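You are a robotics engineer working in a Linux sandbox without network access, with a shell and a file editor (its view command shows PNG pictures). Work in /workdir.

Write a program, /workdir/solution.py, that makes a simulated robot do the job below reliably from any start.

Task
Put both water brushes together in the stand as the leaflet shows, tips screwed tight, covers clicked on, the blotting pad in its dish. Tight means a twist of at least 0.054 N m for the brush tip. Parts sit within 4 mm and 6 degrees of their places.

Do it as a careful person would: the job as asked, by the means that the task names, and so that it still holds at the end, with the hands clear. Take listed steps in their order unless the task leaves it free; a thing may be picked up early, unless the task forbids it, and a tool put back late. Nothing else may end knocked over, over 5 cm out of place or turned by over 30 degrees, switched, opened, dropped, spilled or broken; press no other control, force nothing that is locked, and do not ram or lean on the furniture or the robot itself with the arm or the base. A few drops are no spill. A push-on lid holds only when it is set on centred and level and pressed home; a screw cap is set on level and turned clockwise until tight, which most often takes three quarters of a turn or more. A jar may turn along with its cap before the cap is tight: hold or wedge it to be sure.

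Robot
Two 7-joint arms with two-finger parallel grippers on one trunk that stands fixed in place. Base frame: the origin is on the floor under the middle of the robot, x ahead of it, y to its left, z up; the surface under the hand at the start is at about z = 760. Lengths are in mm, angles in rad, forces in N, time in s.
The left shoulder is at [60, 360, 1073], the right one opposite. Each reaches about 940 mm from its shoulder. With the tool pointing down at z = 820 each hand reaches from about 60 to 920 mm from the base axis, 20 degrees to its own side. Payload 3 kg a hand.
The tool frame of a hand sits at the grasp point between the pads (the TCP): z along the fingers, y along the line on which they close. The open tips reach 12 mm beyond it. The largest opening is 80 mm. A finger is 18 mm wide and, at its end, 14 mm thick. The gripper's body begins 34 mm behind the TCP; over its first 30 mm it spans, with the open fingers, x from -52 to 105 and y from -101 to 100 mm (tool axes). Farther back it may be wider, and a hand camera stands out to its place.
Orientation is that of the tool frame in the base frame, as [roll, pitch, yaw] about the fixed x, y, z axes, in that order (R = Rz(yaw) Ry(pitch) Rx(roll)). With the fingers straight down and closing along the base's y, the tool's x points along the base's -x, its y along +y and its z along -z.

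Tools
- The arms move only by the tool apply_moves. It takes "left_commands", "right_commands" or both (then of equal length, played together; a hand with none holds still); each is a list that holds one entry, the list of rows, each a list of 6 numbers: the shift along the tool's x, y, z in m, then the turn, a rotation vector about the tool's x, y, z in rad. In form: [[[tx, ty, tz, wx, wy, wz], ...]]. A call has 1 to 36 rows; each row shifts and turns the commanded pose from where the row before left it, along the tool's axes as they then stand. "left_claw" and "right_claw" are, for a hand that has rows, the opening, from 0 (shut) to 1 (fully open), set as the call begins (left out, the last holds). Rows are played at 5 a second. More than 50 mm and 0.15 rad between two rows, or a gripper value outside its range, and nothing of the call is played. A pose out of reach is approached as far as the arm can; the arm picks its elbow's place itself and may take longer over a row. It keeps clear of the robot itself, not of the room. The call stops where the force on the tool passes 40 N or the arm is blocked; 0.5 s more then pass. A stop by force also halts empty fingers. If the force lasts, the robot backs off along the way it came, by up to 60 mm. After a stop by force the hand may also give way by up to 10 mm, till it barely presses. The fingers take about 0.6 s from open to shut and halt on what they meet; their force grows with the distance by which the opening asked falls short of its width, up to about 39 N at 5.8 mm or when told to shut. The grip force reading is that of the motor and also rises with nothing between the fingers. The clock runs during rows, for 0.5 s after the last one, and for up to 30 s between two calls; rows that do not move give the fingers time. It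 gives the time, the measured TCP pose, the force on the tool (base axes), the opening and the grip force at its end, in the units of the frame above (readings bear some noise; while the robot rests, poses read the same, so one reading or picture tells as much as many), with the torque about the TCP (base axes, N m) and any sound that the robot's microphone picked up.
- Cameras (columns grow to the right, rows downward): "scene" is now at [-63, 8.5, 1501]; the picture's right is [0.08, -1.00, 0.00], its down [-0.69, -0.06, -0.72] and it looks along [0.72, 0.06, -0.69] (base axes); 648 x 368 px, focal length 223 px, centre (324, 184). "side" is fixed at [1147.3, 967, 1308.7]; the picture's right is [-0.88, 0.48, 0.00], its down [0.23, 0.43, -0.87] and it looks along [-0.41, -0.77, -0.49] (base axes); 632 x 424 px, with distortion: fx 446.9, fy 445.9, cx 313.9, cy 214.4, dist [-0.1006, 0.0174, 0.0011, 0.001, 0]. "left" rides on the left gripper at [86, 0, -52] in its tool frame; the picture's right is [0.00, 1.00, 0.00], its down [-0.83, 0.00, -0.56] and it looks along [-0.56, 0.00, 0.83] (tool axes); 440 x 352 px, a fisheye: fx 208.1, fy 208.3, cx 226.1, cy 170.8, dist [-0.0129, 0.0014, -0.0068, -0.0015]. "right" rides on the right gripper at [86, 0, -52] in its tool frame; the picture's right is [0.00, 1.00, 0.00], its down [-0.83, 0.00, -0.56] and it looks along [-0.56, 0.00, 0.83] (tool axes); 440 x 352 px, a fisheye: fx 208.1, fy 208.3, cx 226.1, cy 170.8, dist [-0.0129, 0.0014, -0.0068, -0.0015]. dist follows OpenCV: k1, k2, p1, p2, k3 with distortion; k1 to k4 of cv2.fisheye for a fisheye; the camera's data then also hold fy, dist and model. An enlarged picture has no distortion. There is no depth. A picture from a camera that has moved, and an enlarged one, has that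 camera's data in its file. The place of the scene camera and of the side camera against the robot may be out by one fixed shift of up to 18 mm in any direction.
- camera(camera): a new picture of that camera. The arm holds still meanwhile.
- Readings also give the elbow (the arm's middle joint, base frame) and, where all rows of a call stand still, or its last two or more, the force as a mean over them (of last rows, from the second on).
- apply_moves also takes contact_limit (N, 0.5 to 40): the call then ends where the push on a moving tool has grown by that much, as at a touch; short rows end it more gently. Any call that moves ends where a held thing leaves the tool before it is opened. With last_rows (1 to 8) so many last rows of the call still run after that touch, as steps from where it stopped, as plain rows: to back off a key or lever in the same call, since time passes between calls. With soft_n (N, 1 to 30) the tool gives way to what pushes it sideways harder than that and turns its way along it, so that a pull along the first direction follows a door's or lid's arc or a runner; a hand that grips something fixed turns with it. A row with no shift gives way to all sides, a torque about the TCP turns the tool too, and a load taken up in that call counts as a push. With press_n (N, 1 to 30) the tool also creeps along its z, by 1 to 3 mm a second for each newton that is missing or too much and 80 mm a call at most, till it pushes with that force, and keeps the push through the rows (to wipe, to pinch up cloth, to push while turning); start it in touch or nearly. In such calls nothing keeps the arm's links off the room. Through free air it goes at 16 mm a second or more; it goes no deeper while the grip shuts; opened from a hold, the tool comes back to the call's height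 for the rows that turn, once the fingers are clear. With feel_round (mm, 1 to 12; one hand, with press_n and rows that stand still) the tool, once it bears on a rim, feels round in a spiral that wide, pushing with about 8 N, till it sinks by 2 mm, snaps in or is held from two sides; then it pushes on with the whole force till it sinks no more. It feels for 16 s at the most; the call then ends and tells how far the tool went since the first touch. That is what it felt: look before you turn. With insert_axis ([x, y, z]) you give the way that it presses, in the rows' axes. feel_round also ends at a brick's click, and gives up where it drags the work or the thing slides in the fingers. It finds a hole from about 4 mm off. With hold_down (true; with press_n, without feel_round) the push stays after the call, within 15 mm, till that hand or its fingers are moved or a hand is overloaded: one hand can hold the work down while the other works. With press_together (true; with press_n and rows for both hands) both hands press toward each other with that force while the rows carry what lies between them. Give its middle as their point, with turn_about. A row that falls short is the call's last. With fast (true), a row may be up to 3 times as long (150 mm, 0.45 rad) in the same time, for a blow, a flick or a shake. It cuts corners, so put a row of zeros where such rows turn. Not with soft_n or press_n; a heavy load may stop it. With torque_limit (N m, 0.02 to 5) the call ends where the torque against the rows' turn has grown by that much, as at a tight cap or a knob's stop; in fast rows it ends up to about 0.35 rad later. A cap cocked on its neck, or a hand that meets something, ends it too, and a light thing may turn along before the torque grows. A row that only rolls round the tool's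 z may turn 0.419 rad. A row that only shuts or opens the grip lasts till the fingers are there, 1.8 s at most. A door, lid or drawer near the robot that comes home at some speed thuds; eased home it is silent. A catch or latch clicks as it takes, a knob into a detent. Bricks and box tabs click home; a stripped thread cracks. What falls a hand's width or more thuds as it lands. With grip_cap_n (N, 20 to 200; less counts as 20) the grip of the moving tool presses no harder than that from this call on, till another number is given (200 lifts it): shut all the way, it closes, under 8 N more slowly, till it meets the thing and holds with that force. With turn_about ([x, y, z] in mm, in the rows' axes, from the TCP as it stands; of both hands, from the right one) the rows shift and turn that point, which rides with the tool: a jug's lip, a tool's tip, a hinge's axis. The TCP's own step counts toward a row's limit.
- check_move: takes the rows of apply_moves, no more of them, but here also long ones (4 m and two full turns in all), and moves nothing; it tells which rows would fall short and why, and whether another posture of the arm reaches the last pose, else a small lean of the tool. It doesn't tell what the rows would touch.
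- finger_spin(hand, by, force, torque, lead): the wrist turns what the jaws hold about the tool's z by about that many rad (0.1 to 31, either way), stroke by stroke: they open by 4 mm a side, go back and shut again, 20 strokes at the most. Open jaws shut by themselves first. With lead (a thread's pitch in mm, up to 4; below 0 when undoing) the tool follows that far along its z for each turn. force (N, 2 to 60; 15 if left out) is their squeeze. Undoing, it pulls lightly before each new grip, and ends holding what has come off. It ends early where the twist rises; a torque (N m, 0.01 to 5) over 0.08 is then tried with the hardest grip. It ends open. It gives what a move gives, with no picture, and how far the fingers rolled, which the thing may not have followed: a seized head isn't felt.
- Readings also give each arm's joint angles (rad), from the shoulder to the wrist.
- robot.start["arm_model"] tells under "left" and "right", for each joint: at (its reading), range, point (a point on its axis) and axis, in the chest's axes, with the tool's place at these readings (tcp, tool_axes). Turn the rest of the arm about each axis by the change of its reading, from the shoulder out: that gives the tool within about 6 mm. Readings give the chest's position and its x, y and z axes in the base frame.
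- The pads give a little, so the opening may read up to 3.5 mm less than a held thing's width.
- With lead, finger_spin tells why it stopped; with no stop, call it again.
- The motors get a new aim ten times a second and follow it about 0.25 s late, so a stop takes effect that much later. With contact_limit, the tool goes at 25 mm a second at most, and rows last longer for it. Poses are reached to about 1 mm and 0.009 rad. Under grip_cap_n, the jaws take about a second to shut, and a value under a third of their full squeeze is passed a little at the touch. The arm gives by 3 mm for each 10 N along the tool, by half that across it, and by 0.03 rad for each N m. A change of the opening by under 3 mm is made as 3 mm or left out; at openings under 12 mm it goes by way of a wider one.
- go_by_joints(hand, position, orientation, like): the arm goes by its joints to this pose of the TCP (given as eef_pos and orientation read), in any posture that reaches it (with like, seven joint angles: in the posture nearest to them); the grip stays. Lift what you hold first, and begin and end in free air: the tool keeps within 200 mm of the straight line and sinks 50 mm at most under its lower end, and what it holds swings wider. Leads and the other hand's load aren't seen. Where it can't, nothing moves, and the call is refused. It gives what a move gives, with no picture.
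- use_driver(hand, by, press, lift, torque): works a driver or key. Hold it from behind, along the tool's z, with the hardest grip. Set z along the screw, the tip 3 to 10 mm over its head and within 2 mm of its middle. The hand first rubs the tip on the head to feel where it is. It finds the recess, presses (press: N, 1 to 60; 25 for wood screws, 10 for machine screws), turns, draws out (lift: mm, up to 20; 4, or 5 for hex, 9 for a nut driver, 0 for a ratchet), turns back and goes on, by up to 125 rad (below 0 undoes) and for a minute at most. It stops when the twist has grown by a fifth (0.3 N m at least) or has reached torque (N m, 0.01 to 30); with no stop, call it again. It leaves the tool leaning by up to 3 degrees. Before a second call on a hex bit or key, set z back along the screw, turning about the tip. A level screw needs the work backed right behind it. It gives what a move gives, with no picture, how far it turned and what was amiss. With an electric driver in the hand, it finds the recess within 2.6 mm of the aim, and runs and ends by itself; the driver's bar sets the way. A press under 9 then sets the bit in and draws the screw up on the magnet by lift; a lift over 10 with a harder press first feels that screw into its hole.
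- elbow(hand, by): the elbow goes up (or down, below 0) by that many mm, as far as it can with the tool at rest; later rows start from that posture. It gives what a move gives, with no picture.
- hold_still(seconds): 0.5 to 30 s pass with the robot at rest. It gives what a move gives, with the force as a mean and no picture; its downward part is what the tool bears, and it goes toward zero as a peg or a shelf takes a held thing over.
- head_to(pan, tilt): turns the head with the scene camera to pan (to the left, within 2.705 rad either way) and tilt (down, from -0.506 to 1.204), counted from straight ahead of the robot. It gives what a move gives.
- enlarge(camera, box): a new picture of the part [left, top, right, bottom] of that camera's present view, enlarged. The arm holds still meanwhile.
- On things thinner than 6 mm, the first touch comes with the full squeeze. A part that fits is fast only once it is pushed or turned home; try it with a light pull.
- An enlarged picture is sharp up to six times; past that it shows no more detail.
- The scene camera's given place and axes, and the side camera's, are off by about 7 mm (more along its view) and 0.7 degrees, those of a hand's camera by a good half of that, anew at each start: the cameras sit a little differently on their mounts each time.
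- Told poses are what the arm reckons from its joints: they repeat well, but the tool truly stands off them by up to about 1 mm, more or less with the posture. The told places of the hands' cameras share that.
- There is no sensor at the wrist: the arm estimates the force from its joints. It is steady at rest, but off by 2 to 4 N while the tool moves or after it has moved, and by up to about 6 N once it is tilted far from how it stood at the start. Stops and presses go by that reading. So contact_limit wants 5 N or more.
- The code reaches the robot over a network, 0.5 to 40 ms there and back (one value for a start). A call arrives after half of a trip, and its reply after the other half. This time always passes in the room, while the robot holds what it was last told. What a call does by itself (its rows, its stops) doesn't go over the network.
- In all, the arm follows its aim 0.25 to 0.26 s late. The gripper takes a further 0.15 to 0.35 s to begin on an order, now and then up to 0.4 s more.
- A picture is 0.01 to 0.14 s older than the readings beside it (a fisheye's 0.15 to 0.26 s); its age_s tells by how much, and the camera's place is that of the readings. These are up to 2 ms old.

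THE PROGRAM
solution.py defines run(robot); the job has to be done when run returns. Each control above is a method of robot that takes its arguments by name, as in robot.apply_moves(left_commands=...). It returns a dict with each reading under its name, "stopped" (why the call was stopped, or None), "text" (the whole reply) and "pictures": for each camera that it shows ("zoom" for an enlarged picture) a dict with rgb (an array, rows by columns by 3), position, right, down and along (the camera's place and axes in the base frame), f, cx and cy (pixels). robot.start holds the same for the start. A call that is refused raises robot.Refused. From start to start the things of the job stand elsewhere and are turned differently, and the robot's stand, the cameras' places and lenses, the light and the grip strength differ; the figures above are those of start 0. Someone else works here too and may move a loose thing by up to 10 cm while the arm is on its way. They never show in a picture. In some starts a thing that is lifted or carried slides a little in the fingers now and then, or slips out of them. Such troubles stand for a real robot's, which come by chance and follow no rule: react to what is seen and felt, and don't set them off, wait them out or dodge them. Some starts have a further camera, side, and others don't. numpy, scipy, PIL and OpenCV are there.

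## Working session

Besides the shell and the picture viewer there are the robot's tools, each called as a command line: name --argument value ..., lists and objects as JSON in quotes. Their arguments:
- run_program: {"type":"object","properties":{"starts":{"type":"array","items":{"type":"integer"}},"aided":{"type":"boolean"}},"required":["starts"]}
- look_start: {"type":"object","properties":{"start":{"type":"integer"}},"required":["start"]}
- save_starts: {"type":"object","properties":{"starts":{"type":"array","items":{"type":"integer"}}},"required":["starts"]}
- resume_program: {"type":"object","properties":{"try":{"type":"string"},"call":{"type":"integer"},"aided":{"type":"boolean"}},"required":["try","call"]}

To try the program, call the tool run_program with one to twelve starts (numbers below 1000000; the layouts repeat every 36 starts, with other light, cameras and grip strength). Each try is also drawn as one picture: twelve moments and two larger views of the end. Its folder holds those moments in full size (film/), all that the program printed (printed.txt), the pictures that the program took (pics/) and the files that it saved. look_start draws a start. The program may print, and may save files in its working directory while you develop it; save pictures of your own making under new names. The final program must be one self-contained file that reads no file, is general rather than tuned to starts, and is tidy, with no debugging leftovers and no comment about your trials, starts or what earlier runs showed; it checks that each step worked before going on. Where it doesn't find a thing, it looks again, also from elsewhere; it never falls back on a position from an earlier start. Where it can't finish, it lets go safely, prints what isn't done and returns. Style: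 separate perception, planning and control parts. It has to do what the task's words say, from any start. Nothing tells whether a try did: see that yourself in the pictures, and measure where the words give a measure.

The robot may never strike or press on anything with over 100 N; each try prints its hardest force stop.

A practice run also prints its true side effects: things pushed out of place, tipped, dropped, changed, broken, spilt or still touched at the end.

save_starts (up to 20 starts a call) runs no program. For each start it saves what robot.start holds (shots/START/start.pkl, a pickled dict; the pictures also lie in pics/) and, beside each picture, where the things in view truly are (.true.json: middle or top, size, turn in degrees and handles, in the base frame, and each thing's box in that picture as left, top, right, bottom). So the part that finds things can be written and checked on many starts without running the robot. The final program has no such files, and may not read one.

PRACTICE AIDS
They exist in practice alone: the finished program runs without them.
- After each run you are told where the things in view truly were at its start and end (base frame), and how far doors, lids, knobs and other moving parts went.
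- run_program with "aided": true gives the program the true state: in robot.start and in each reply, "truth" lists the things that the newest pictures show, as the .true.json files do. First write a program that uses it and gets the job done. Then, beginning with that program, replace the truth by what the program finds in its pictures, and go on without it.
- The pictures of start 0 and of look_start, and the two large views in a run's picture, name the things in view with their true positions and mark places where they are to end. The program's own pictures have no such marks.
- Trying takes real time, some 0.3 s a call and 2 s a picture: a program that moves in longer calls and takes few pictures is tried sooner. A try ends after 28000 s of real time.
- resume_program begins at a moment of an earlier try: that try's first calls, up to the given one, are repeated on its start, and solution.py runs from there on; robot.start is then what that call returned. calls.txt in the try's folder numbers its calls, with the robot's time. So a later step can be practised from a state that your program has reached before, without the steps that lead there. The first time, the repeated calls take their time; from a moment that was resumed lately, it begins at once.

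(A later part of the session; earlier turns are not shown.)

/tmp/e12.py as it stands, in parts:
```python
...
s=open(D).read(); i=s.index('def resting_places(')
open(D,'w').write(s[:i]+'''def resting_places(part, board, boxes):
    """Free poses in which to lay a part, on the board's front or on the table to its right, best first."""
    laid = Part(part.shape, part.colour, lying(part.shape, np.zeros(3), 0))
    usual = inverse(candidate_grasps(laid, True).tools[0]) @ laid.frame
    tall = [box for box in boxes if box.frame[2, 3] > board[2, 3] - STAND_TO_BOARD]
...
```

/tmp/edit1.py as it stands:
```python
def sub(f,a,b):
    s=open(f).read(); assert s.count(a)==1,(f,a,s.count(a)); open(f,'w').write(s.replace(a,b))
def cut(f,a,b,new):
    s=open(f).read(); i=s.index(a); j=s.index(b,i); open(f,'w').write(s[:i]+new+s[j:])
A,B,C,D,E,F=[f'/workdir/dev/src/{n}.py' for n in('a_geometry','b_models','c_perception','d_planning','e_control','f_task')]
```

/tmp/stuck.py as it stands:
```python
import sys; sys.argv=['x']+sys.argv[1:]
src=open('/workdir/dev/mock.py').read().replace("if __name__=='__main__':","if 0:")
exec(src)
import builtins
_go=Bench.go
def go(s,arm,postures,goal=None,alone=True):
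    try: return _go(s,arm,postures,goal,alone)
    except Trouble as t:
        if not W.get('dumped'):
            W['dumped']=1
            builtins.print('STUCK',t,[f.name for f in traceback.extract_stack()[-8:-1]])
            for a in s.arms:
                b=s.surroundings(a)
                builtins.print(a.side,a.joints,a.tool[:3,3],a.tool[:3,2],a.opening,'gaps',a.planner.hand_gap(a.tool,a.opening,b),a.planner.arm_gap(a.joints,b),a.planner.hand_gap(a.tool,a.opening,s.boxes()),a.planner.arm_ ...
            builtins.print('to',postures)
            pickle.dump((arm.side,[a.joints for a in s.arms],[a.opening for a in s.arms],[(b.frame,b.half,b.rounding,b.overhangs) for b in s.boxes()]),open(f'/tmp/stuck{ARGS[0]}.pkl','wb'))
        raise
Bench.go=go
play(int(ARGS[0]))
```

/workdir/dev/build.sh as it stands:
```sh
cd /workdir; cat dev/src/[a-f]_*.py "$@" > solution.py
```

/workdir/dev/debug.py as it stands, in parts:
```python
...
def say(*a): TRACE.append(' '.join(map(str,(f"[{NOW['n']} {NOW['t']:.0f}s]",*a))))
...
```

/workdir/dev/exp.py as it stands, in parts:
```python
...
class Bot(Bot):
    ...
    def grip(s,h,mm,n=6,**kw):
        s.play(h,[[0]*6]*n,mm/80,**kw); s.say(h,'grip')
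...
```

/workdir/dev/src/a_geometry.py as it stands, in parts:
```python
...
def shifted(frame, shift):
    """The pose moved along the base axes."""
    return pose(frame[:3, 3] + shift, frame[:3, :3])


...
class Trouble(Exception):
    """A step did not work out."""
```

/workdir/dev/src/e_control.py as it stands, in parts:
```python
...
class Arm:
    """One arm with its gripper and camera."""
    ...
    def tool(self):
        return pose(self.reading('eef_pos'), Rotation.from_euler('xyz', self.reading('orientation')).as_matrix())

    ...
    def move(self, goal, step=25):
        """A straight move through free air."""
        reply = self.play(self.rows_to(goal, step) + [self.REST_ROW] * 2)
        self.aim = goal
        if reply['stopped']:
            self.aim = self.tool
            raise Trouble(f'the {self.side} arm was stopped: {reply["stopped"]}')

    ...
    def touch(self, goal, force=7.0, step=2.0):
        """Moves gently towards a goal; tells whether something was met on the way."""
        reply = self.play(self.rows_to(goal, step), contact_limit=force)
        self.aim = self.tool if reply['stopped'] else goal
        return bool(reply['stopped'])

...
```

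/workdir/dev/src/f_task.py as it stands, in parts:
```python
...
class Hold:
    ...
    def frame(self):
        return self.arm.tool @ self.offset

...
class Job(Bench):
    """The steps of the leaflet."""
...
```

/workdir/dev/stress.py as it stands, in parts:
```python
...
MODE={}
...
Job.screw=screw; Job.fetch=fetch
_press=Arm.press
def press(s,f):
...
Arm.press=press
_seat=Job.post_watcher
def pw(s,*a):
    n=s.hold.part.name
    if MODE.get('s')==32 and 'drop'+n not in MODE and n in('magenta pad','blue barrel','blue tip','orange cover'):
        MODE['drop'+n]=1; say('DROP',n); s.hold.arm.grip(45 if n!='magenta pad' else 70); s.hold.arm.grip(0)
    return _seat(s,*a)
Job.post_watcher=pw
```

```bash
cat /tmp/bash_jobs.1000/4e30f5e5588a/stdout; grep -E "^(1|13) " /tmp/m_v8.txt
```

```text
< 0   mpadL0 bbarL0 obarR0 btip*R6 btipR1 otipR2 bcov*L5 bcovR1 ocovR1 | Done.
> 0   mpadL0 bbarL0 obarR0 btip*R7 btipR0 otipR2 bcov*L6 bcovR1 ocovR1 | Done.
< 1   mpadR0 bcov>>L3[ -0. -12.] bcov*L11 bbar*L-0 bbarR2 obar*R2 obarR2 btipL1 otip*R4 otipR1 bcovR1 ocovL1 | Done.
> 1   mpadR0 bcov>>L3[ -0. -12.] bcov*L11 bbar*L-0 bbarR2 obar*R2 obarR2 btipL0 otip*R4 otipR1 bcovR1 ocovL1 | Done.
< 2   mpadR0 bbarL0 obar*R6 obarL1 btipL3 otip*L6 otipL1 bcovR2 ocovR1 | Done.
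> 2   mpadR0 bbarL0 obar*R6 obarL1 btipL3 otipL7 bcovR2 ocovR1 | Done.
< 3   mpadL2 btip>>L11[-8. 95.] btip*L9b2.1 bbarL0 obarR0 btipR1 otipL4 bcovL1 ocovL3 | Done.
> 3   mpadL2 btip>>L11[-8. 95.] btip*L9b2.1 bbarL0 obarR0 btipR1 otipL4 bcovL0 ocovL3 | Done.
< 4   mpadR0 btip>>L4[-19.  23.] bbarL1 obarR0 btip*R1~ btipR1 otipL1 bcovR1 ocov*R3 ocovL1 | Done.
> 4   mpadR0 btip>>L4[-19.  23.] bbarL1 obarR0 btip*R1~ btipR1 otipL0 bcovR1 ocov*R3 ocovL1 | Done.
< 5   mpadR0 bcov*R11 bbar*L0 bbarR1 obarR0 btipL3 otipR2 bcovR1 ocovR1 | no watcher magenta pad Done.
> 5   mpadR0 bcov*R15 bbar*L0 bbarR1 obarR0 btipL3 otipR2 bcovR1 ocovR1 | no watcher magenta pad Done.
< 6   mpadR0 bbarL3 obarR0 btip*L10~ btipR1 otipR0 bcovL3 ocov*R2 ocovL1 | Done.
> 6   mpadR0 bbarL3 obarR0 btip>>L0[-93. -17.]~ btipL1 otipR1 bcovL3 ocov*R2 ocovL1 | Done.
< 7   mpadR0 bbarL0 obarR0 btip*L3 btipR1 otipR5 bcovR1 ocovR1 | Done.
> 7   mpadR0 bbarL0 obarR0 btip*L1 btip*L2 btipR1 otipR5 bcovR1 ocovR0 | left arm has no clear way. Done.
< 8   mpadR0 bbarL3 obarR0 btipL0 otipR7 bcovL1 ocovL3 | Done.
> 8   mpadR0 bbarL3 obarR0 btipL1 otipR8 bcovL1 ocovL3 | Done.
< 9   mpadR0 bbarL1 obarR0 btipL4 otipR4 bcov*L5~ bcovR1 ocovR1 | Done.
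> 9   mpadR0 bbarL1 obarR0 btipL7 otipR4 bcov*L4~ bcovR1 ocovR1 | Done.
< 11   mpadR0 bbarL0 obarR0 btip*R4 btipR1 otipR4 bcovL1 ocovR1 | Done.
> 11   mpadR0 bbarL0 obarR0 btip*R4 btipR0 otipR4 bcovL1 ocovR1 | Done.
< 12   mpadR0 bbar*L-0 bbarR2 obarR0 btip*L10 btipR1 otipL0 bcovL0 ocovR1 | Done.
> 12   mpadR0 bbar*L-0 bbarR2 obarR0 btip*L10b2.2~ btipR1 otipL0 bcovL1 ocovR1 | Done.
< 16   mpadR3 bbarL0 obarR0 btipL1 otipL0 bcovR1 ocovR1 | Done.
> 16   mpadR3 bbarL0 obarR0 btipL1 otipL1 bcovR1 ocovR1 | Done.
< 17   mpadL0 bbarL0 obarR0 btipL1 otipR2 bcov*L5~ bcovR1 ocovR1 | Done.
> 17   mpadL0 bbarL0 obarR0 btipL1 otipR2 bcov*L4~ bcovR1 ocovR1 | Done.
< 18   mpadR0 bbarL1 obarR1 btipR1 otip*R6 otipL1 bcovL2 ocovL1 | Done.
> 18   mpadR0 otip*R4 bbarL1 obarR0 btipR1 otipL1 bcovL1 ocovL1 | Done.
36
1  cpu 61 sw 618 mpadR0 bcov>>L3[ -0. -12.] bcov*L11 bbar*L-0 bbarR2 obar*R2 obarR2 btipL0 otip*R4 otipR1 bcovR1 ocovL1 | Done.
13  cpu 30 sw 632 mpadR0 otip>>R2[-7. 10.] otip*L12b1.4 btip*L6b2.2 bbar*L-0 bbarL2 obarR0 btipR1 otipL1 bcovR1 ocovR1 | Done.
```

```bash
cd /workdir && export OMP_NUM_THREADS=1 OPENBLAS_NUM_THREADS=1; grep -v "| Done" /tmp/m_v8.txt | cut -c1-200; python3 /tmp/stuck.py 7 2>&1 | cut -c1-300
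```

```text
5  cpu 43 sw 516 mpadR0 bcov*R15 bbar*L0 bbarR1 obarR0 btipL3 otipR2 bcovR1 ocovR1 | no watcher magenta pad Done.
7  cpu 29 sw 511 mpadR0 bbarL0 obarR0 btip*L1 btip*L2 btipR1 otipR5 bcovR1 ocovR0 | left arm has no clear way. Done.
15  cpu 30 sw 469 mpadR0 bcov*R3 bbarL3 obarR0 btip*L4 btipR1 otipR1 bcovL1 ocovR1 | no watcher magenta pad Done.
20  cpu 21 sw 503 mpadR0 otip*L3 bbarL3 obarR0 btipL3 otipR1 bcovL6 ocovR1 | no watcher magenta pad Done.
STUCK the left arm has no clear way ['seat', 'fetch', 'shift', 'g', 'take', '__enter__', 'hovering']
left [ 0.22  0.97 -0.    0.7   0.01  1.65 -2.91] [ 789.43  192.71 1007.61] [-0.17  0.03 -0.98] 26.0 gaps 37.0 40.0 37.0 40.0
right [-0.45 -0.35  0.    2.2   0.    1.   -0.8 ] [ 514.3  -579.7  1198.64] [ 0.26 -0.13 -0.96] 28.0 gaps 37.0 40.0 37.0 40.0
to [array([ 1.12,  1.15, -1.12,  1.67,  1.24,  1.08,  2.  ])]
7  cpu 28 sw 511 mpadR0 bbarL0 obarR0 btip*L1 btip*L2 btipR1 otipR5 bcovR1 ocovR0 | left arm has no clear way. Done.
```

```bash
cd /workdir && python3 - <<'E'
exec(open('/tmp/edit1.py').read())
S='/workdir/dev/stress.py'
cut(S,'_press=Arm.press','_seat=Job.post_watcher','')
sub(S,'''    return _seat(s,*a)
''','''    if MODE.get('s') in(14,16) and 'drop'+n not in MODE and n in{14:('blue barrel','orange tip','blue cover'),16:('orange barrel','blue tip','orange cover')}[MODE['s']]:
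        MODE['drop'+n]=1; say('DROP',n); h=s.hold; arm=h.arm
        arm.touch(shifted(arm.tool,Z*(max(812,arm.tool[2,3]-h.frame[2,3]+767)-arm.tool[2,3])),force=6); arm.grip(h.width+14); arm.move(shifted(arm.tool,-arm.tool[:3,2]*45+Z*25)); arm.move(shifted(arm.tool,Z*110)); arm.grip(0)
        raise Trouble('stress drop')
    return _seat(s,*a)
''')
E
sh dev/build.sh dev/debug.py dev/stress.py && python3 -c "import solution" && awk 'length>120{print FILENAME": "FNR}' dev/src/*.py
```

```text
(no output)
```

run_program --starts '[14,16,22,32,37,49,5,12]' --aided true

```text
start 14: the program ran to its end; ended at 1711 s after 1139 calls; force stops 1, the hardest at 48 N; side effects: none; picture: runs/041_start14/film.png
truly, at the start (base frame, mm): blotting pad middle [514.0, 144.0, 777.0], turned 0.0 degrees; brush barrel middle [640.0, 230.0, 780.0], turned 180.0 degrees; brush barrel middle [640.0, -70.0, 780.0], turned 0.0 degrees; brush tip middle [596.0, 183.0, 772.0], turned -1.0 degrees; brush cover middle [526.0, 0.0, 773.0], turned 3.0 degrees; brush tip middle [499.0, 265.0, 770.0], turned -175.0 degrees; brush cover middle [541.0, 48.0, 773.0], turned -15.0 degrees; water brush leaflet middle [623.0, 593.0, 893.0], turned -90.0 degrees; blank white card middle [767.0, -116.0, 765.0], its own corners [[725.0, -172.0, 765.0], [807.0, -173.0, 765.0], [809.0, -60.0, 765.0], [727.0, -59.0, 765.0]], 100% lying open; sponge middle [780.0, -275.0, 776.0]; blue card middle [785.0, 435.0, 760.0], its own corners [[726.0, 472.0, 760.0], [731.0, 390.0, 760.0], [844.0, 398.0, 760.0], [839.0, 480.0, 760.0]], 100% lying open; brush stand middle [630.0, 77.0, 783.0], turned -90.0 degrees; project board middle [600.0, 80.0, 770.0], turned -90.0 degrees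; harbour brush pen middle [838.0, 280.0, 770.0], turned -105.0 degrees; gift box lid middle [785.0, 580.0, 788.0], turned -94.0 degrees; ink mixing dish middle [905.0, -235.0, 773.0], turned -90.0 degrees
truly, at the end (base frame, mm): blotting pad middle [629.0, 27.0, 785.0], turned -91.0 degrees; brush barrel middle [629.0, 130.0, 821.0], turned -91.0 degrees; brush barrel middle [629.0, 80.0, 821.0], turned 91.0 degrees; brush tip middle [629.0, 130.0, 889.0], turned 168.0 degrees; brush cover middle [629.0, 130.0, 901.0], turned -165.0 degrees; brush tip middle [629.0, 80.0, 889.0], turned -170.0 degrees; brush cover middle [629.0, 80.0, 901.0], turned -165.0 degrees; water brush leaflet middle [623.0, 593.0, 893.0], turned -90.0 degrees
truly, parts that move: embossing folder turns from 0 (shut) to 104 (open) degrees: -0 at the start, -0 to -0 on the way, -0 at the end; press bed slides from 0 (shut) to 235 (open) mm: 0 at the start, 0 to 0 on the way, 0 at the end
stress 14
Done.
setbacks 5 cpu 103

start 16: the program ran to its end; ended at 1574 s after 1194 calls; force stops 0; side effects: none; picture: runs/041_start16/film.png
truly, at the start (base frame, mm): blotting pad middle [683.0, -280.0, 777.0], turned -128.0 degrees; brush barrel middle [790.0, 30.0, 780.0], turned -180.0 degrees; brush barrel middle [790.0, -270.0, 780.0], turned 0.0 degrees; brush tip middle [635.0, -102.0, 766.0], turned -44.0 degrees; brush cover middle [688.0, -194.0, 774.0], turned 21.0 degrees; brush tip middle [667.0, -37.0, 772.0], turned 139.0 degrees; brush cover middle [838.0, -257.0, 774.0], turned -21.0 degrees
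truly, at the end (base frame, mm): blotting pad middle [776.0, -173.0, 785.0], turned 180.0 degrees; brush barrel middle [778.0, -70.0, 821.0], turned 89.0 degrees; brush barrel middle [690.0, -156.0, 813.0], turned 90.0 degrees; brush tip middle [635.0, -102.0, 766.0], turned -44.0 degrees; brush cover middle [686.0, -192.0, 774.0], turned 91.0 degrees; brush tip middle [665.0, -38.0, 772.0], turned 175.0 degrees; brush cover middle [864.0, -256.0, 768.0], turned -180.0 degrees
truly, parts that move: heat tool switch slides from 0 (shut) to 8 (open) mm: 0 at the start, 0 to 0 on the way, 0 at the end; embossing folder turns from 0 (shut) to 104 (open) degrees: -0 at the start, -0 to -0 on the way, -0 at the end; press bed slides from 0 (shut) to 235 (open) mm: 0 at the start, 0 to 0 on the way, 0 at the end; press crank turns from 0 (shut) to 360 (open) degrees: 0 at the start, 0 to 0 on the way, 0 at the end
stress 16
Giving up: the orange barrel is no longer where it was.
Not done: orange barrel, blue tip, orange tip, blue cover, orange cover.
setbacks 14 cpu 161

start 22: the program ran to its end; ended at 1530 s after 1048 calls; force stops 0; side effects: none; picture: runs/041_start22/film.png
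truly, at the start (base frame, mm): blotting pad middle [689.0, 0.0, 777.0], turned 104.0 degrees; brush barrel middle [790.0, 129.0, 780.0], turned 180.0 degrees; brush barrel middle [790.0, -170.0, 780.0], turned 0.0 degrees; brush tip middle [760.0, 147.0, 772.0], turned 92.0 degrees; brush cover middle [712.0, 87.0, 773.0], turned 72.0 degrees; brush tip middle [829.0, -202.0, 772.0], turned -169.0 degrees; brush cover middle [790.0, -295.0, 768.0], turned 132.0 degrees; project board middle [750.0, -20.0, 770.0], turned -90.0 degrees; brush stand middle [780.0, -24.0, 783.0], turned -90.0 degrees; water brush leaflet middle [724.0, 476.0, 893.0], turned -91.0 degrees
truly, at the end (base frame, mm): blotting pad middle [781.0, -74.0, 785.0], turned -90.0 degrees; brush barrel middle [781.0, 30.0, 821.0], turned 90.0 degrees; brush barrel middle [781.0, -20.0, 821.0], turned 91.0 degrees; brush tip middle [781.0, 30.0, 889.0], turned 169.0 degrees; brush cover middle [781.0, 30.0, 901.0], turned 168.0 degrees; brush tip middle [781.0, -20.0, 889.0], turned -157.0 degrees; brush cover middle [781.0, -20.0, 901.0], turned -16.0 degrees; water brush leaflet middle [724.0, 476.0, 893.0], turned -91.0 degrees
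stress 22
Done.
setbacks 3 cpu 88

start 32: the program ran to its end; ended at 1988 s after 1284 calls; force stops 0; side effects: none; picture: runs/041_start32/film.png
truly, at the start (base frame, mm): blotting pad middle [506.0, -60.0, 776.0], turned 178.0 degrees; brush barrel middle [640.0, 79.0, 780.0], turned 180.0 degrees; brush barrel middle [640.0, -220.0, 780.0], turned 0.0 degrees; brush tip middle [591.0, 155.0, 770.0], turned 103.0 degrees; brush cover middle [557.0, -8.0, 774.0], turned 95.0 degrees; brush tip middle [515.0, -236.0, 771.0], turned 174.0 degrees; brush cover middle [564.0, -151.0, 773.0], turned 15.0 degrees; pen cap middle [786.0, 146.0, 771.0], turned -105.0 degrees; water brush leaflet middle [597.0, 458.0, 893.0], turned -94.0 degrees; pen cap middle [803.0, 154.0, 771.0], turned 72.0 degrees; blue card middle [785.0, 285.0, 760.0], its own corners [[726.0, 322.0, 760.0], [731.0, 240.0, 760.0], [844.0, 248.0, 760.0], [839.0, 330.0, 760.0]], 100% lying open; pen cap middle [806.0, 111.0, 771.0], turned 74.0 degrees; harbour brush pen middle [839.0, 130.0, 770.0], turned -105.0 degrees; gift box lid middle [785.0, 430.0, 788.0], turned -94.0 degrees; lagoon brush pen middle [856.0, 137.0, 770.0], turned 72.0 degrees; water brush cap middle [910.0, 215.0, 780.0], turned -90.0 degrees
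truly, at the end (base frame, mm): blotting pad middle [631.0, -122.0, 785.0], turned -1.0 degrees; brush barrel middle [633.0, -19.0, 821.0], turned 88.0 degrees; brush barrel middle [632.0, -70.0, 821.0], turned 88.0 degrees; brush tip middle [633.0, -19.0, 889.0], turned 104.0 degrees; brush cover middle [633.0, -19.0, 901.0], turned -166.0 degrees; brush tip middle [632.0, -70.0, 889.0], turned -168.0 degrees; brush cover middle [632.0, -70.0, 901.0], turned 164.0 degrees; water brush leaflet middle [597.0, 458.0, 893.0], turned -94.0 degrees
truly, parts that move: embossing folder turns from 0 (shut) to 104 (open) degrees: -0 at the start, -0 to -0 on the way, -0 at the end
stress 32
Done.
setbacks 5 cpu 154

start 37: the program ran to its end; ended at 1876 s after 1177 calls; force stops 0; side effects: none; picture: runs/041_start37/film.png
truly, at the start (base frame, mm): blotting pad middle [678.0, -117.0, 777.0], turned 22.0 degrees; brush barrel middle [790.0, 129.0, 780.0], turned 180.0 degrees; brush barrel middle [790.0, -170.0, 780.0], turned 0.0 degrees; brush tip middle [649.0, 104.0, 768.0], turned -116.0 degrees; brush cover middle [857.0, 92.0, 768.0], turned 23.0 degrees; brush tip middle [762.0, -169.0, 772.0], turned 1.0 degrees; brush cover middle [705.0, 37.0, 773.0], turned -67.0 degrees; water brush leaflet middle [752.0, 436.0, 893.0], turned -88.0 degrees; brush stand middle [780.0, -24.0, 783.0], turned -90.0 degrees; project board middle [750.0, -20.0, 770.0], turned -90.0 degrees
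truly, at the end (base frame, mm): blotting pad middle [778.0, -73.0, 785.0], turned 1.0 degrees; brush barrel middle [776.0, 30.0, 821.0], turned 92.0 degrees; brush barrel middle [777.0, -21.0, 821.0], turned 92.0 degrees; brush tip middle [776.0, 30.0, 889.0], turned -89.0 degrees; brush cover middle [776.0, 30.0, 901.0], turned 168.0 degrees; brush tip middle [777.0, -21.0, 889.0], turned -163.0 degrees; brush cover middle [777.0, -21.0, 901.0], turned 164.0 degrees; water brush leaflet middle [752.0, 436.0, 893.0], turned -88.0 degrees
Done.
setbacks 1 cpu 191

start 49: the program ran to its end; ended at 1579 s after 1032 calls; force stops 0; side effects: none; picture: runs/041_start49/film.png
truly, at the start (base frame, mm): blotting pad middle [552.0, 148.0, 775.0], turned 106.0 degrees; brush barrel middle [690.0, 129.0, 780.0], turned 180.0 degrees; brush barrel middle [690.0, -170.0, 780.0], turned 0.0 degrees; brush tip middle [748.0, 58.0, 768.0], turned 39.0 degrees; brush cover middle [521.0, -10.0, 768.0], turned -120.0 degrees; brush tip middle [749.0, 28.0, 768.0], turned 38.0 degrees; brush cover middle [632.0, -178.0, 773.0], turned 87.0 degrees; water brush leaflet middle [655.0, 468.0, 893.0], turned -88.0 degrees; brush stand middle [680.0, -24.0, 783.0], turned -90.0 degrees; project board middle [650.0, -20.0, 770.0], turned -90.0 degrees; blank white card middle [817.0, -216.0, 765.0], its own corners [[775.0, -272.0, 765.0], [857.0, -273.0, 765.0], [859.0, -160.0, 765.0], [777.0, -159.0, 765.0]], 100% lying open; water brush middle [814.0, 31.0, 772.0], turned 146.0 degrees; sponge middle [830.0, -375.0, 776.0]; blue card middle [835.0, 335.0, 760.0], its own corners [[776.0, 372.0, 760.0], [781.0, 290.0, 760.0], [894.0, 298.0, 760.0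], [889.0, 380.0, 760.0]], 100% lying open
truly, at the end (base frame, mm): blotting pad middle [680.0, -73.0, 785.0], turned 0.0 degrees; brush barrel middle [680.0, 30.0, 821.0], turned 91.0 degrees; brush barrel middle [680.0, -20.0, 821.0], turned 92.0 degrees; brush tip middle [680.0, 30.0, 889.0], turned -121.0 degrees; brush cover middle [680.0, 30.0, 901.0], turned -45.0 degrees; brush tip middle [680.0, -20.0, 889.0], turned -32.0 degrees; brush cover middle [680.0, -20.0, 901.0], turned 165.0 degrees; water brush leaflet middle [655.0, 468.0, 893.0], turned -88.0 degrees
Done.
setbacks 1 cpu 100

start 5: the program ran to its end; ended at 3070 s after 2005 calls; force stops 0; side effects: none; picture: runs/041_start5/film.png
truly, at the start (base frame, mm): blotting pad middle [668.0, -105.0, 777.0], turned 174.0 degrees; brush barrel middle [790.0, 80.0, 780.0], turned 180.0 degrees; brush barrel middle [790.0, -220.0, 780.0], turned 0.0 degrees; brush tip middle [755.0, 95.0, 772.0], turned -14.0 degrees; brush cover middle [852.0, -58.0, 771.0], turned -39.0 degrees; brush tip middle [749.0, -180.0, 772.0], turned 49.0 degrees; brush cover middle [729.0, -281.0, 773.0], turned -19.0 degrees; brush stand middle [780.0, -73.0, 783.0], turned -90.0 degrees; project board middle [750.0, -70.0, 770.0], turned -90.0 degrees; water brush leaflet middle [759.0, 414.0, 893.0], turned -91.0 degrees; pen cap middle [936.0, 146.0, 771.0], turned -105.0 degrees; water brush middle [914.0, -19.0, 772.0], turned 146.0 degrees; pen cap middle [946.0, 100.0, 771.0], turned -103.0 degrees; pen cap middle [953.0, 154.0, 771.0], turned 72.0 degrees; pen cap middle [960.0, 125.0, 771.0], turned -95.0 degrees; brush head middle [970.0, 22.0, 772.0], turned 150.0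 degrees
truly, at the end (base frame, mm): blotting pad middle [781.0, -124.0, 785.0], turned -90.0 degrees; brush barrel middle [781.0, -19.0, 821.0], turned 90.0 degrees; brush barrel middle [780.0, -70.0, 821.0], turned 90.0 degrees; brush tip middle [781.0, -19.0, 893.0], turned 169.0 degrees; brush cover middle [679.0, -3.0, 773.0], turned -90.0 degrees; brush tip middle [749.0, -179.0, 772.0], turned 62.0 degrees; brush cover middle [730.0, -281.0, 773.0], turned -21.0 degrees
~~~~~~~~^^^^^^
  File "solution.py", line 2764, in screw
    _fit(s,p)
    ~~~~^^^^^
  File "solution.py", line 2714, in g
    t=time.process_time(); r=f(self,*a,**k)
                             ~^^^^^^^^^^^^^
  File "solution.py", line 2563, in screw
    arm.settle(shifted(tool, Z * 14))
    ~~~~~~~~~~^^^^^^^^^^^^^^^^^^^^^^^
  File "solution.py", line 1688, in settle
    self.move(goal, step)
    ~~~~~~~~~^^^^^^^^^^^^
  File "solution.py", line 1680, in move
    reply = self.play(self.rows_to(goal, step) + [self.REST_ROW] * 2)
  File "solution.py", line 1666, in play
    reply = self.link.call('apply_moves', **options)
  File "solution.py", line 2671, in call
    if NOW['n']>2000 and 'finish' not in [f.name for f in traceback.extract_stack()]: raise RuntimeError('budget')
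                                                                                      ^^^^^^^^^^^^^^^^^^^^^^^^^^^^
RuntimeError: budget
Traceback (most recent call last):
  File "solution.py", line 2739, in run
    try: _run(robot)
         ~~~~^^^^^^^
  File "solution.py", line 2653, in run
    job.work()
    ~~~~~~~~^^
  File "solution.py", line 2635, in work
    self.persist(self.assemble, attempts=2)
    ~~~~~~~~~~~~^^^^^^^^^^^^^^^^^^^^^^^^^^^
  File "solution.py", line 2608, in persist
    return step(*arguments)
  File "solution.py", line 2629, in assemble
    self.persist(self.fit, part)
    ~~~~~~~~~~~~^^^^^^^^^^^^^^^^
  File "solution.py", line 2608, in persist
    return step(*arguments)
  File "solution.py", line 2618, in fit
    self.screw(part)
    ~~~~~~~~~~^^^^^^
  File "solution.py", line 2764, in screw
    _fit(s,p)
    ~~~~^^^^^
  File "solution.py", line 2714, in g
    t=time.process_time(); r=f(self,*a,**k)
                             ~^^^^^^^^^^^^^
  File "solution.py", line 2563, in screw
    arm.settle(shifted(tool, Z * 14))
    ~~~~~~~~~~^^^^^^^^^^^^^^^^^^^^^^^
  File "solution.py", line 1688, in settle
    self.move(goal, step)
    ~~~~~~~~~^^^^^^^^^^^^
  File "solution.py", line 1680, in move
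    reply = self.play(self.rows_to(goal, step) + [self.REST_ROW] * 2)
  File "solution.py", line 1666, in play
    reply = self.link.call('apply_moves', **options)
  File "solution.py", line 2671, in call
    if NOW['n']>2000 and 'finish' not in [f.name for f in traceback.extract_stack()]: raise RuntimeError('budget')
                                                                                      ^^^^^^^^^^^^^^^^^^^^^^^^^^^^
RuntimeError: budget

setbacks 5 cpu 529

start 12: the program ran to its end; ended at 1475 s after 899 calls; force stops 0; side effects: none; picture: runs/041_start12/film.png
truly, at the start (base frame, mm): blotting pad middle [653.0, -65.0, 776.0], turned -16.0 degrees; brush barrel middle [790.0, 130.0, 780.0], turned 180.0 degrees; brush barrel middle [790.0, -170.0, 780.0], turned 0.0 degrees; brush tip middle [859.0, 232.0, 766.0], turned 3.0 degrees; brush cover middle [707.0, 47.0, 773.0], turned -106.0 degrees; brush tip middle [658.0, 62.0, 771.0], turned 113.0 degrees; brush cover middle [727.0, -288.0, 768.0], turned -37.0 degrees
truly, at the end (base frame, mm): blotting pad middle [780.0, -72.0, 785.0], turned 0.0 degrees; brush barrel middle [780.0, 30.0, 821.0], turned 90.0 degrees; brush barrel middle [780.0, -20.0, 821.0], turned 89.0 degrees; brush tip middle [780.0, 30.0, 889.0], turned 83.0 degrees; brush cover middle [780.0, 30.0, 901.0], turned 165.0 degrees; brush tip middle [780.0, -20.0, 889.0], turned 162.0 degrees; brush cover middle [780.0, -20.0, 901.0], turned -75.0 degrees; water brush leaflet middle [758.0, 475.0, 893.0], turned -88.0 degrees
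Done.
setbacks 0 cpu 92
```

```bash
cd /workdir && grep -E "TAKE|Setback|shove|STOP apply|heard|close_on|trial blue cover|lay_down" runs/041_start5/trace.txt | awk '!/fit trial/ || ++n%2' | sed -E 's/ d \[.*\] open/ open/; s/ way \[ 0.  0. 45.\]//' | cut -c1-200 | head -64
```

```text
[125 150s] TAKE magenta pad fetch right bite 10.0 off [-0.   0.  24.5] toolz [ 0. -0. -1.] open 54 cost 0.0/1.4
[143 176s] close_on right magenta pad w 40.3 F 20.7 dz 0.3 
[297 372s]  fit trial blue cover [852.3  -58.27 766.84] hd 52 tilt 99.1 sup 0.81 cov 0.87 open -0.80 true [-0.3   0.27  4.16] yaw -39.0 tilt 82
[297 372s] choose_shove blue cover right bite 1.2 off [ 11.74  -2.88 107.6 ] toolz [-0.97 -0.24  0.03] open 80 cost 5.3/40.3 push [3.7  4.72 0.  ] cpu 8.2
[297 372s] TAKE blue cover shift right bite 2.4 off [11.17  0.14 38.1 ] toolz [-0.91 -0.01 -0.42] open 39 cost 17.9/20.5
[309 401s] close_on right blue cover w 14.4 F 19.3 dz 8.4 
[320 420s] lay_down  
[345 450s]  fit trial blue cover [680.55  -3.16 774.41] hd -179 tilt 90.7 sup 0.86 cov 0.91 open 1.57 true [-1.55  0.16 -1.41] yaw -90.0 tilt 90
[369 484s] TAKE blue barrel shift left bite 5.0 off [ 7. -0. 44.] toolz [-1.  0. -0.] open 27 cost 0.4/1.9
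[382 505s] close_on left blue barrel w 16.3 F 20.7 dz 0.3 
[396 530s] lay_down  
[423 565s] TAKE blue barrel shift right bite 3.3 off [ 8.7  0.  44. ] toolz [-1.  0.  0.] open 27 cost 2.0/2.4
[437 587s] close_on right blue barrel w 16.3 F 20.0 dz 0.1 
[443 601s] lay_down  
[469 634s] TAKE blue barrel shift right bite 3.3 off [ 8.7 -0.  44. ] toolz [-1.  0.  0.] open 27 cost 2.0/4.4
[483 656s] close_on right blue barrel w 16.3 F 20.4 dz 0.8 
[489 670s] lay_down  
[515 703s] TAKE blue barrel shift right bite 3.3 off [ 8.7 -0.  44. ] toolz [-1.  0. -0.] open 27 cost 2.0/6.4
[529 724s] close_on right blue barrel w 16.3 F 20.6 dz 0.3 
[535 738s] lay_down  
[561 771s] TAKE blue barrel shift right bite 3.3 off [ 8.7  0.  44. ] toolz [-1. -0. -0.] open 27 cost 2.0/8.4
[576 793s] close_on right blue barrel w 16.3 F 20.7 dz 0.9 
[582 807s] lay_down  
[608 838s] TAKE blue barrel shift right bite 3.3 off [ 8.7  0.  44. ] toolz [-1. -0. -0.] open 27 cost 2.0/10.4
[624 864s] close_on right blue barrel w 16.3 F 20.3 dz -0.2 
[630 878s] lay_down  
[630 878s] Setback: the blue barrel cannot be taken the right way round.
[657 910s] TAKE blue barrel shift right bite 3.3 off [ 8.7 -0.  44. ] toolz [-1. -0.  0.] open 27 cost 2.0/12.4
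[671 932s] close_on right blue barrel w 16.3 F 20.8 dz 0.7 
[677 945s] lay_down  
[703 977s] choose_shove blue barrel right bite 2.0 off [  9.95   0.   -20.03] toolz [-1. -0.  0.] open 0 cost 1.0/7.1 push [-30.48 -55.13   0.  ] cpu 15.2
[713 1017s] shove blue barrel [ 654.92 -138.48  769.48] 
[740 1050s] TAKE blue barrel shift right bite 3.2 off [ 9.22  0.   42.87] toolz [-0.99  0.    0.12] open 27 cost 2.7/3.0
[754 1072s] close_on right blue barrel w 16.7 F 20.0 dz 0.4 
[760 1087s] lay_down  
[786 1119s] choose_shove blue barrel right bite 2.0 off [  9.88   6.07 -19.54] toolz [-1.    0.    0.01] open 0 cost 1.0/7.9 push [ -4.71 -11.04   0.  ] cpu 13.6
[795 1150s] shove blue barrel [681.79 -94.82 769.92] 
[822 1184s] TAKE blue barrel shift right bite 3.3 off [ 8.7  0.  44. ] toolz [-1.  0.  0.] open 27 cost 2.0/2.4
[836 1206s] close_on right blue barrel w 16.3 F 20.6 dz 0.8 
[842 1220s] lay_down  
[868 1252s] choose_shove blue barrel right bite 2.0 off [  9.87  -4.   -20.07] toolz [-1.    0.    0.01] open 0 cost 1.0/8.1 push [ -9.79 -17.44   0.  ] cpu 14.6
[886 1296s] shove blue barrel [ 676.81 -100.45  769.31] 
[886 1296s] Setback: the blue barrel cannot be taken the right way round.
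[913 1329s] TAKE blue barrel shift right bite 3.3 off [ 8.7  0.  44. ] toolz [-1.  0.  0.] open 27 cost 2.0/2.4
[928 1352s] close_on right blue barrel w 16.3 F 20.3 dz 0.2 
[934 1367s] lay_down  
[960 1399s] choose_shove blue barrel right bite 2.0 off [  9.88  -4.16 -19.62] toolz [-1.    0.    0.01] open 0 cost 1.0/8.4 push [-29.67 -33.83   0.  ] cpu 16.3
[973 1441s] shove blue barrel [ 656.86 -117.84  769.93] 
[999 1474s] TAKE blue barrel shift right bite 5.0 off [ 7.18  0.75 43.11] toolz [-0.99 -0.1   0.12] open 27 cost 1.7/2.0
[1016 1499s] close_on right blue barrel w 16.7 F 19.9 dz 0.6 
[1023 1514s] lay_down  
[1049 1546s] choose_shove blue barrel right bite 2.0 off [  9.91  -4.   -20.04] toolz [-1.  0.  0.] open 0 cost 1.0/8.3 push [-14.62 -26.19   0.  ] cpu 15.7
[1070 1596s] shove blue barrel [ 672.32 -110.82  769.82] 
[1096 1630s] TAKE blue barrel shift right bite 3.3 off [ 8.7 -0.  44. ] toolz [-1. -0.  0.] open 27 cost 2.0/2.3
[1110 1652s] close_on right blue barrel w 16.3 F 20.0 dz 0.5 
[1116 1666s] lay_down  
[1142 1701s] choose_shove blue barrel right bite 2.0 off [  9.86   0.25 -20.46] toolz [-1.    0.    0.01] open 0 cost 1.0/8.7 push [ -3.47 -11.49   0.  ] cpu 14.2
[1151 1732s] shove blue barrel [682.71 -94.03 768.8 ] 
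[1151 1732s] Setback: the blue barrel cannot be taken the right way round.
[1179 1767s] TAKE blue barrel shift right bite 3.3 off [ 8.7  0.  44. ] toolz [-1. -0. -0.] open 27 cost 2.0/4.4
[1193 1789s] close_on right blue barrel w 16.3 F 20.3 dz 0.2 
[1199 1803s] lay_down  
[1225 1835s] choose_shove blue barrel right bite 2.0 off [  9.91   6.07 -19.52] toolz [-1. -0.  0.] open 0 cost 1.0/8.8 push [ -7.85 -18.4    0.  ] cpu 17.0
[1237 1874s] shove blue barrel [ 678.57 -101.72  769.79] 
```

```bash
cd /workdir && for s in 37 49; do echo == $s; grep -E "TAKE.*shift|Setback|shove|STOP apply|heard: th" runs/041_start$s/trace.txt | sed -E 's/ way \[ 0.  0. 45.\]//' | cut -c1-200 | head -12; done; echo == 14;  grep -B3 -A2 "STOP apply" runs/041_start14/trace.txt | cut -c1-220;  grep Setback runs/041_start14/trace.txt
```

```text
== 37
[225 276s] choose_shove blue cover left bite 3.7 off [  8.75  -9.14 -17.86] toolz [-0.97 -0.22  0.1 ] open 0 cost 2.7/23.4 push [ -0.24 -12.     0.  ] cpu 26.0
[243 331s] shove blue cover [856.65  80.11 768.39] 
[268 365s] choose_shove blue cover left bite -0.2 off [ 13.8   -2.98 -20.44] toolz [-0.97 -0.24 -0.02] open 0 cost 3.9/30.3 push [  5.92 -10.44   0.  ] cpu 23.0
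[268 365s] TAKE blue cover shift left bite 0.8 off [12.86  0.56 11.55] toolz [-0.96 -0.04  0.26] open 33 cost 24.5/27.7
[287 417s] STOP apply_moves stopped in row 8 (left hand): the held thing left the tool; the commanded pose is now the measured one
[288 418s] Setback: the left arm was stopped: stopped in row 8 (left hand): the held thing left the tool; the commanded pose is now the measured one.
[313 450s] choose_shove blue cover left bite -0.2 off [ 13.9   -0.83 -20.57] toolz [-0.97 -0.24 -0.05] open 0 cost 5.6/30.5 push [ 6.95 -9.78  0.  ] cpu 28.6
[313 450s] TAKE blue cover shift left bite 1.7 off [12.07  0.53 11.76] toolz [-0.96 -0.04  0.26] open 33 cost 21.9/24.8
[417 626s] TAKE blue barrel shift left bite 8.0 off [ 4. -0. 44.] toolz [-1. -0.  0.] open 27 cost -0.1/1.6
[580 849s] TAKE orange barrel shift right bite 5.0 off [ 6.96 -0.73 34.  ] toolz [-0.99  0.1   0.  ] open 27 cost 2.4/3.7
[805 1256s] TAKE orange tip shift right bite 4.9 off [ 7.   -0.07  0.  ] toolz [-1.    0.01  0.  ] open 32 cost 3.5/4.0
[970 1584s] TAKE blue cover shift left bite 3.4 off [ 9.84  2.   27.2 ] toolz [-0.93 -0.19 -0.3 ] open 33 cost 10.4/11.4
== 49
[277 342s] TAKE orange tip shift left bite 1.4 off [10.6  -0.08 10.  ] toolz [-1.    0.01  0.  ] open 26 cost 10.7/12.3
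[329 420s] TAKE blue tip shift left bite 2.0 off [10.51 -0.71  6.09] toolz [-0.99  0.07 -0.1 ] open 40 cost 11.7/12.7
[341 442s] Setback: the fingers did not close on the blue tip.
[370 480s] TAKE blue tip shift left bite 2.1 off [10.52  0.26  8.76] toolz [-0.99 -0.02  0.12] open 32 cost 8.1/10.2
== 14
[346 440s] Setback: stress drop.
[384 494s] Setback: the right arm was stopped: stopped (right hand): the force on the tool passed its limit at 48 N (the readings are from after the stop); the commanded pose is now the measured one.
[712 1036s] Setback: stress drop.
[750 1083s] Setback: the orange tip is no longer where it was.
[921 1418s] Setback: stress drop.
```

```bash
cd /workdir && sed -n 1,62p runs/041_start5/trace.txt | grep -v "spot missing \[\]" | sed -E 's/ way \[ 0.  0. 45.\]//' | cut -c1-210
```

```text
[47 53s]  stand [779.73 -44.75 799.77] 0.10 sup 1.00
[47 53s] calibrate left [ 3.7  4.9 -1.4] [0.13 0.32 0.36] [0.95 0.99 1.08] 
[85 97s]  stand [779.09 -43.84 799.38] 0.62 sup 0.86
[85 97s] calibrate right [-1.25 -3.31 -4.72] [0.28 0.81 0.14] [0.97 0.98 1.05] 
[99 114s] measure_leaflet [756.75 417.49 891.88] -0.4 
[106 124s]  stand [777.25 -43.33 799.38] 0.26 sup 1.00
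[106 124s]  spot missing ['blue cover']
[106 124s]  spot missing ['blue cover']
[109 129s]  stand [777.25 -43.33 799.38] 0.26 sup 1.00
[109 129s]  spot missing ['blue cover']
[109 129s]  spot missing ['blue cover']
[125 150s]  fit trial magenta pad [ 667.1  -104.08  777.39] hd 86 tilt 10.5 sup 0.59 cov 0.91 d [ 0.91  0.74 -2.26] [-0.51 10.48  2.32]  true [ 0.9  -0.92 -0.39] yaw 174.0 tilt 0
[125 150s] TAKE magenta pad fetch right bite 10.0 off [-0.   0.  24.5] toolz [ 0. -0. -1.] open 54 cost 0.0/1.4
[139 167s]  fit last_look magenta pad [ 666.98 -104.43  775.86] hd 87 tilt 9.7 sup 0.58 cov 0.93 d [-0.08  0.1  -1.57] [-0.11 -0.79  0.17]  true [ 1.02 -0.57  1.14] yaw 174.0 tilt 0
[143 176s] close_on right magenta pad w 40.3 F 20.7 dz 0.3 
[151 185s] post_watcher None 
[154 188s]  stand [778.94 -44.74 799.38] 0.58 sup 0.89
[158 192s]  fit look_in_hand magenta pad [ 778.66 -122.4   816.03] hd 22 tilt 5.0 sup 0.73 cov 0.95 d [ 1.02 -0.41 -0.53] [ 4.74  1.92 -1.71]  true [ 0.34 -0.6   0.97] yaw -90.0 tilt 7
[161 194s]  fit look_in_hand magenta pad [ 779.6  -122.69  816.46] hd -9 tilt 2.1 sup 0.96 cov 0.96 d [ 0.39 -0.16 -0.28] [ 1.96 -0.37  1.63]  true [ 0.4  -1.31  1.54] yaw -88.0 tilt 3
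[164 197s]  fit look_in_hand magenta pad [ 779.57 -122.77  816.34] hd -32 tilt 0.3 sup 0.97 cov 0.96 d [-0.01  0.08 -0.03] [0.2  0.04 0.13]  true [ 0.43 -1.23  0.66] yaw -90.0 tilt 1
[170 206s] lower True left [-0.79  0.32  0.16] F [ 0.9 -1.1  0.8] q [ 0.28  0.94  0.05  1.37 -0.08  0.7  -1.22] 
[172 210s] let_go magenta pad  
[179 218s]  stand [778.48 -43.33 799.38] 0.77 sup 0.97
[179 218s]  fit misplaced magenta pad [ 779.79 -122.38  783.31] hd 27 tilt 3.8 sup 0.98 cov 0.85 d [ 0.25 -0.76 -1.07] [-1.73  3.39 -1.57]  true [ 0.21 -1.62  1.69] yaw -90.0 tilt 0
[179 218s] misplaced right [] 
[185 225s]  stand [777.49 -43.29 799.38] 0.30 sup 1.00
[185 225s]  spot missing ['blue cover']
[185 225s]  spot missing ['blue cover']
[200 246s]  fit trial blue tip [754.7   95.14 771.62] hd -62 tilt 100.3 sup 0.98 cov 0.93 d [-1.12 -0.63  0.31] [-2.19 -0.29 -0.01]  true [ 0.3  -0.14  0.38] yaw -14.0 tilt 100
[200 246s]  fit trial blue tip [742.33 120.87 772.08] hd 115 tilt 95.0 sup 0.27 cov 0.84 d [-1.39  1.16  2.97] [-4.99  4.98 -0.05]  true [ 12.67 -25.87  -0.08] yaw -14.0 tilt 100
[219 267s]  fit trial blue barrel [789.97  79.73 780.28] hd 90 tilt 90.0 sup 0.95 cov 0.90 d [ 5.64 -0.29 -1.07] [ 0.11 -0.03  0.  ]  true [ 0.03 -0.73 -0.28] yaw -180.0 tilt 90
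[219 267s]  fit trial blue barrel [792.1   79.43 778.42] hd 90 tilt 89.9 sup 0.69 cov 0.91 d [ 1.84 -3.77 -1.37] [0.05 0.03 0.  ]  true [-2.1  -0.43  1.58] yaw -180.0 tilt 90
[219 267s]  fit trial blue barrel [789.99  70.69 780.28] hd -90 tilt 89.9 sup 0.87 cov 0.89 d [5.62 0.28 1.11] [ 0.08  0.13 -0.  ]  true [ 0.01  8.31 -0.28] yaw -180.0 tilt 90
[219 267s]  fit trial blue barrel [792.11  67.97 778.31] hd -90 tilt 90.0 sup 0.63 cov 0.91 d [-1.85 -3.66  3.83] [-0.04 -0.02  0.  ]  true [-2.11 11.03  1.69] yaw -180.0 tilt 90
[228 282s]  stand [777.49 -43.29 799.38] 0.30 sup 1.00
[228 282s]  spot missing ['blue cover']
[228 282s]  spot missing ['blue cover']
[244 304s]  fit trial orange tip [ 748.44 -179.6   770.71] hd 2 tilt 100.3 sup 0.59 cov 0.94 d [-0.97 -0.91  1.31] [-5.1  -0.39  0.01]  true [ 0.56 -0.4   1.29] yaw 50.0 tilt 100
[244 304s]  fit trial orange tip [ 718.94 -179.64  771.4 ] hd 175 tilt 96.0 sup 0.35 cov 0.87 d [-0.97  0.83  2.96] [-12.13   3.81  -0.02]  true [30.06 -0.36  0.6 ] yaw 50.0 tilt 100
[266 331s]  fit trial orange barrel [ 790.65 -219.86  779.17] hd -89 tilt 89.8 sup 0.86 cov 0.96 d [-5.31 -0.46  2.9 ] [0.63 0.24 0.  ]  true [-0.65 -0.14  0.83] yaw 0.0 tilt 90
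[266 331s]  fit trial orange barrel [ 789.76 -218.51  779.8 ] hd -89 tilt 89.8 sup 0.83 cov 0.95 d [0.43 4.68 1.54] [ 0.2  -0.63  0.  ]  true [ 0.24 -1.49  0.2 ] yaw 0.0 tilt 90
[266 331s]  fit trial orange barrel [ 790.54 -208.89  779.13] hd 91 tilt 90.2 sup 0.79 cov 0.97 d [-5.32  0.45 -0.93] [ 0.59 -0.16 -0.  ]  true [ -0.54 -11.11   0.87] yaw 0.0 tilt 90
[266 331s]  fit trial orange barrel [ 789.65 -208.99  779.75] hd 91 tilt 90.3 sup 0.78 cov 0.96 d [-0.45  4.69 -1.02] [-0.3  -0.55 -0.  ]  true [  0.35 -11.01   0.25] yaw 0.0 tilt 90
[274 342s]  stand [777.49 -43.29 799.38] 0.31 sup 1.00
[274 342s]  spot missing ['blue cover']
[274 342s]  spot missing ['blue cover']
[277 348s]  stand [777.49 -43.29 799.38] 0.30 sup 1.00
[277 348s]  spot missing ['blue cover']
[277 348s]  spot missing ['blue cover']
[297 372s]  fit trial blue cover [852.3  -58.27 766.84] hd 52 tilt 99.1 sup 0.81 cov 0.87 d [-4.44  0.77  0.27] [-0.67 -9.13  0.01] open -0.80 true [-0.3   0.27  4.16] yaw -39.0 tilt 82
[297 372s]  fit trial blue cover [853.25 -56.98 766.7 ] hd -128 tilt 81.2 sup 0.81 cov 0.87 d [-4.58 -0.75 -1.87] [-0.55  8.82 -0.02] open 0.72 true [-1.25 -1.02  4.3 ] yaw -39.0 tilt 82
[297 372s] search blue cover  
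[297 372s] choose_shove blue cover right bite 1.2 off [ 11.74  -2.88 107.6 ] toolz [-0.97 -0.24  0.03] open 80 cost 5.3/40.3 push [3.7  4.72 0.  ] cpu 8.2
[297 372s] TAKE blue cover shift right bite 2.4 off [11.17  0.14 38.1 ] toolz [-0.91 -0.01 -0.42] open 39 cost 17.9/20.5
[302 387s]  fit last_look blue cover [851.39 -58.63 768.4 ] hd -127 tilt 81.6 sup 0.62 cov 0.90 d [1.3  0.45 2.67] [ 0.61 -0.38  0.  ] open 0.00 true [0.61 0.63 2.6 ] yaw -39.0 tilt 82
[309 401s] close_on right blue cover w 14.4 F 19.3 dz 8.4 
[320 420s] lay_down  
[329 429s]  stand [777.49 -43.29 799.38] 0.30 sup 1.00
```

```bash
cd /workdir && for f in runs/*/trace.txt; do grep -B1 "calibrate" $f | grep " stand " | awk -v f=$f '{print $NF, $(NF-3), f}'; done | sort -n | head -12; for f in runs/*/trace.txt; do grep -c calibrate $f; done | awk '{s+=$1} END{print s}'; ls -la runs/041_start5/ runs/041_start5/pics | head -30; grep -h calibrate runs/*_start5/trace.txt
```

```text
0.81 799.36] runs/029_start5/trace.txt
0.81 799.48] runs/032_start5/trace.txt
0.86 799.38] runs/041_start5/trace.txt
0.92 800.01] runs/035_start43/trace.txt
0.92 800.17] runs/040_start57/trace.txt
0.94 799.79] runs/035_start57/trace.txt
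0.97 800.06] runs/041_start14/trace.txt
0.98 ] runs/030_start18/trace.txt
0.99 799.46] runs/030_start19/trace.txt
0.99 799.57] runs/035_start60/trace.txt
0.99 800.08] runs/040_start16/trace.txt
0.99 800.32] runs/034_start13/trace.txt
180
runs/041_start5/:
total 112604
drwxr-xr-x   4 agent agent      4096 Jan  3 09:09 .
drwxr-xr-x 126 agent agent      4096 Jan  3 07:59 ..
-rw-r--r--   1 agent agent     50292 Jan  1  1970 calls.txt
drwxr-xr-x   2 agent agent      4096 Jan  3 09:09 film
-rw-r--r--   1 agent agent   1444573 Jan  1  1970 film.png
-rw-r--r--   1 agent agent 113579621 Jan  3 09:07 log.pkl
drwxr-xr-x   2 agent agent     16384 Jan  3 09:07 pics
-rw-r--r--   1 agent agent      3138 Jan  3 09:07 printed.txt
-rw-r--r--   1 agent agent    138125 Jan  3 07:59 solution.py
-rw-r--r--   1 agent agent     52093 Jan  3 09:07 trace.txt

runs/041_start5/pics:
total 53412
drwxr-xr-x 2 agent agent  16384 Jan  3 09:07 .
drwxr-xr-x 4 agent agent   4096 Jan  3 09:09 ..
-rw-r--r-- 1 agent agent    273 Jan  1  1970 000_left.json
-rw-r--r-- 1 agent agent 208630 Jan  1  1970 000_left.png
-rw-r--r-- 1 agent agent    272 Jan  1  1970 000_right.json
-rw-r--r-- 1 agent agent 209667 Jan  1  1970 000_right.png
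-rw-r--r-- 1 agent agent    195 Jan  1  1970 000_scene.json
-rw-r--r-- 1 agent agent 386990 Jan  1  1970 000_scene.png
-rw-r--r-- 1 agent agent    272 Jan  1  1970 000_side.json
-rw-r--r-- 1 agent agent 340861 Jan  1  1970 000_side.png
-rw-r--r-- 1 agent agent    193 Jan  1  1970 007_zoom.json
-rw-r--r-- 1 agent agent 374961 Jan  1  1970 007_zoom.png
-rw-r--r-- 1 agent agent    191 Jan  1  1970 010_zoom.json
-rw-r--r-- 1 agent agent 432090 Jan  1  1970 010_zoom.png
-rw-r--r-- 1 agent agent    197 Jan  1  1970 018_zoom.json
[48 54s] calibrate left [ 3.62  4.96 -1.36] [0.15 0.3  0.55] [0.95 0.99 1.08] 
[85 97s] calibrate right [-2.1  -2.85 -4.56] [0.37 0.71 0.22] [0.97 0.98 1.05] 
[48 54s] calibrate left [ 3.55  4.91 -1.49] [0.15 0.36 0.35] [0.95 0.99 1.08] 
[85 98s] calibrate right [-1.92 -3.82 -5.02] [0.14 0.69 0.18] [0.97 0.98 1.05] 
[47 53s] calibrate left [ 3.7  4.9 -1.4] [0.13 0.32 0.36] [0.95 0.99 1.08] 
[85 97s] calibrate right [-1.25 -3.31 -4.72] [0.28 0.81 0.14] [0.97 0.98 1.05] 
```

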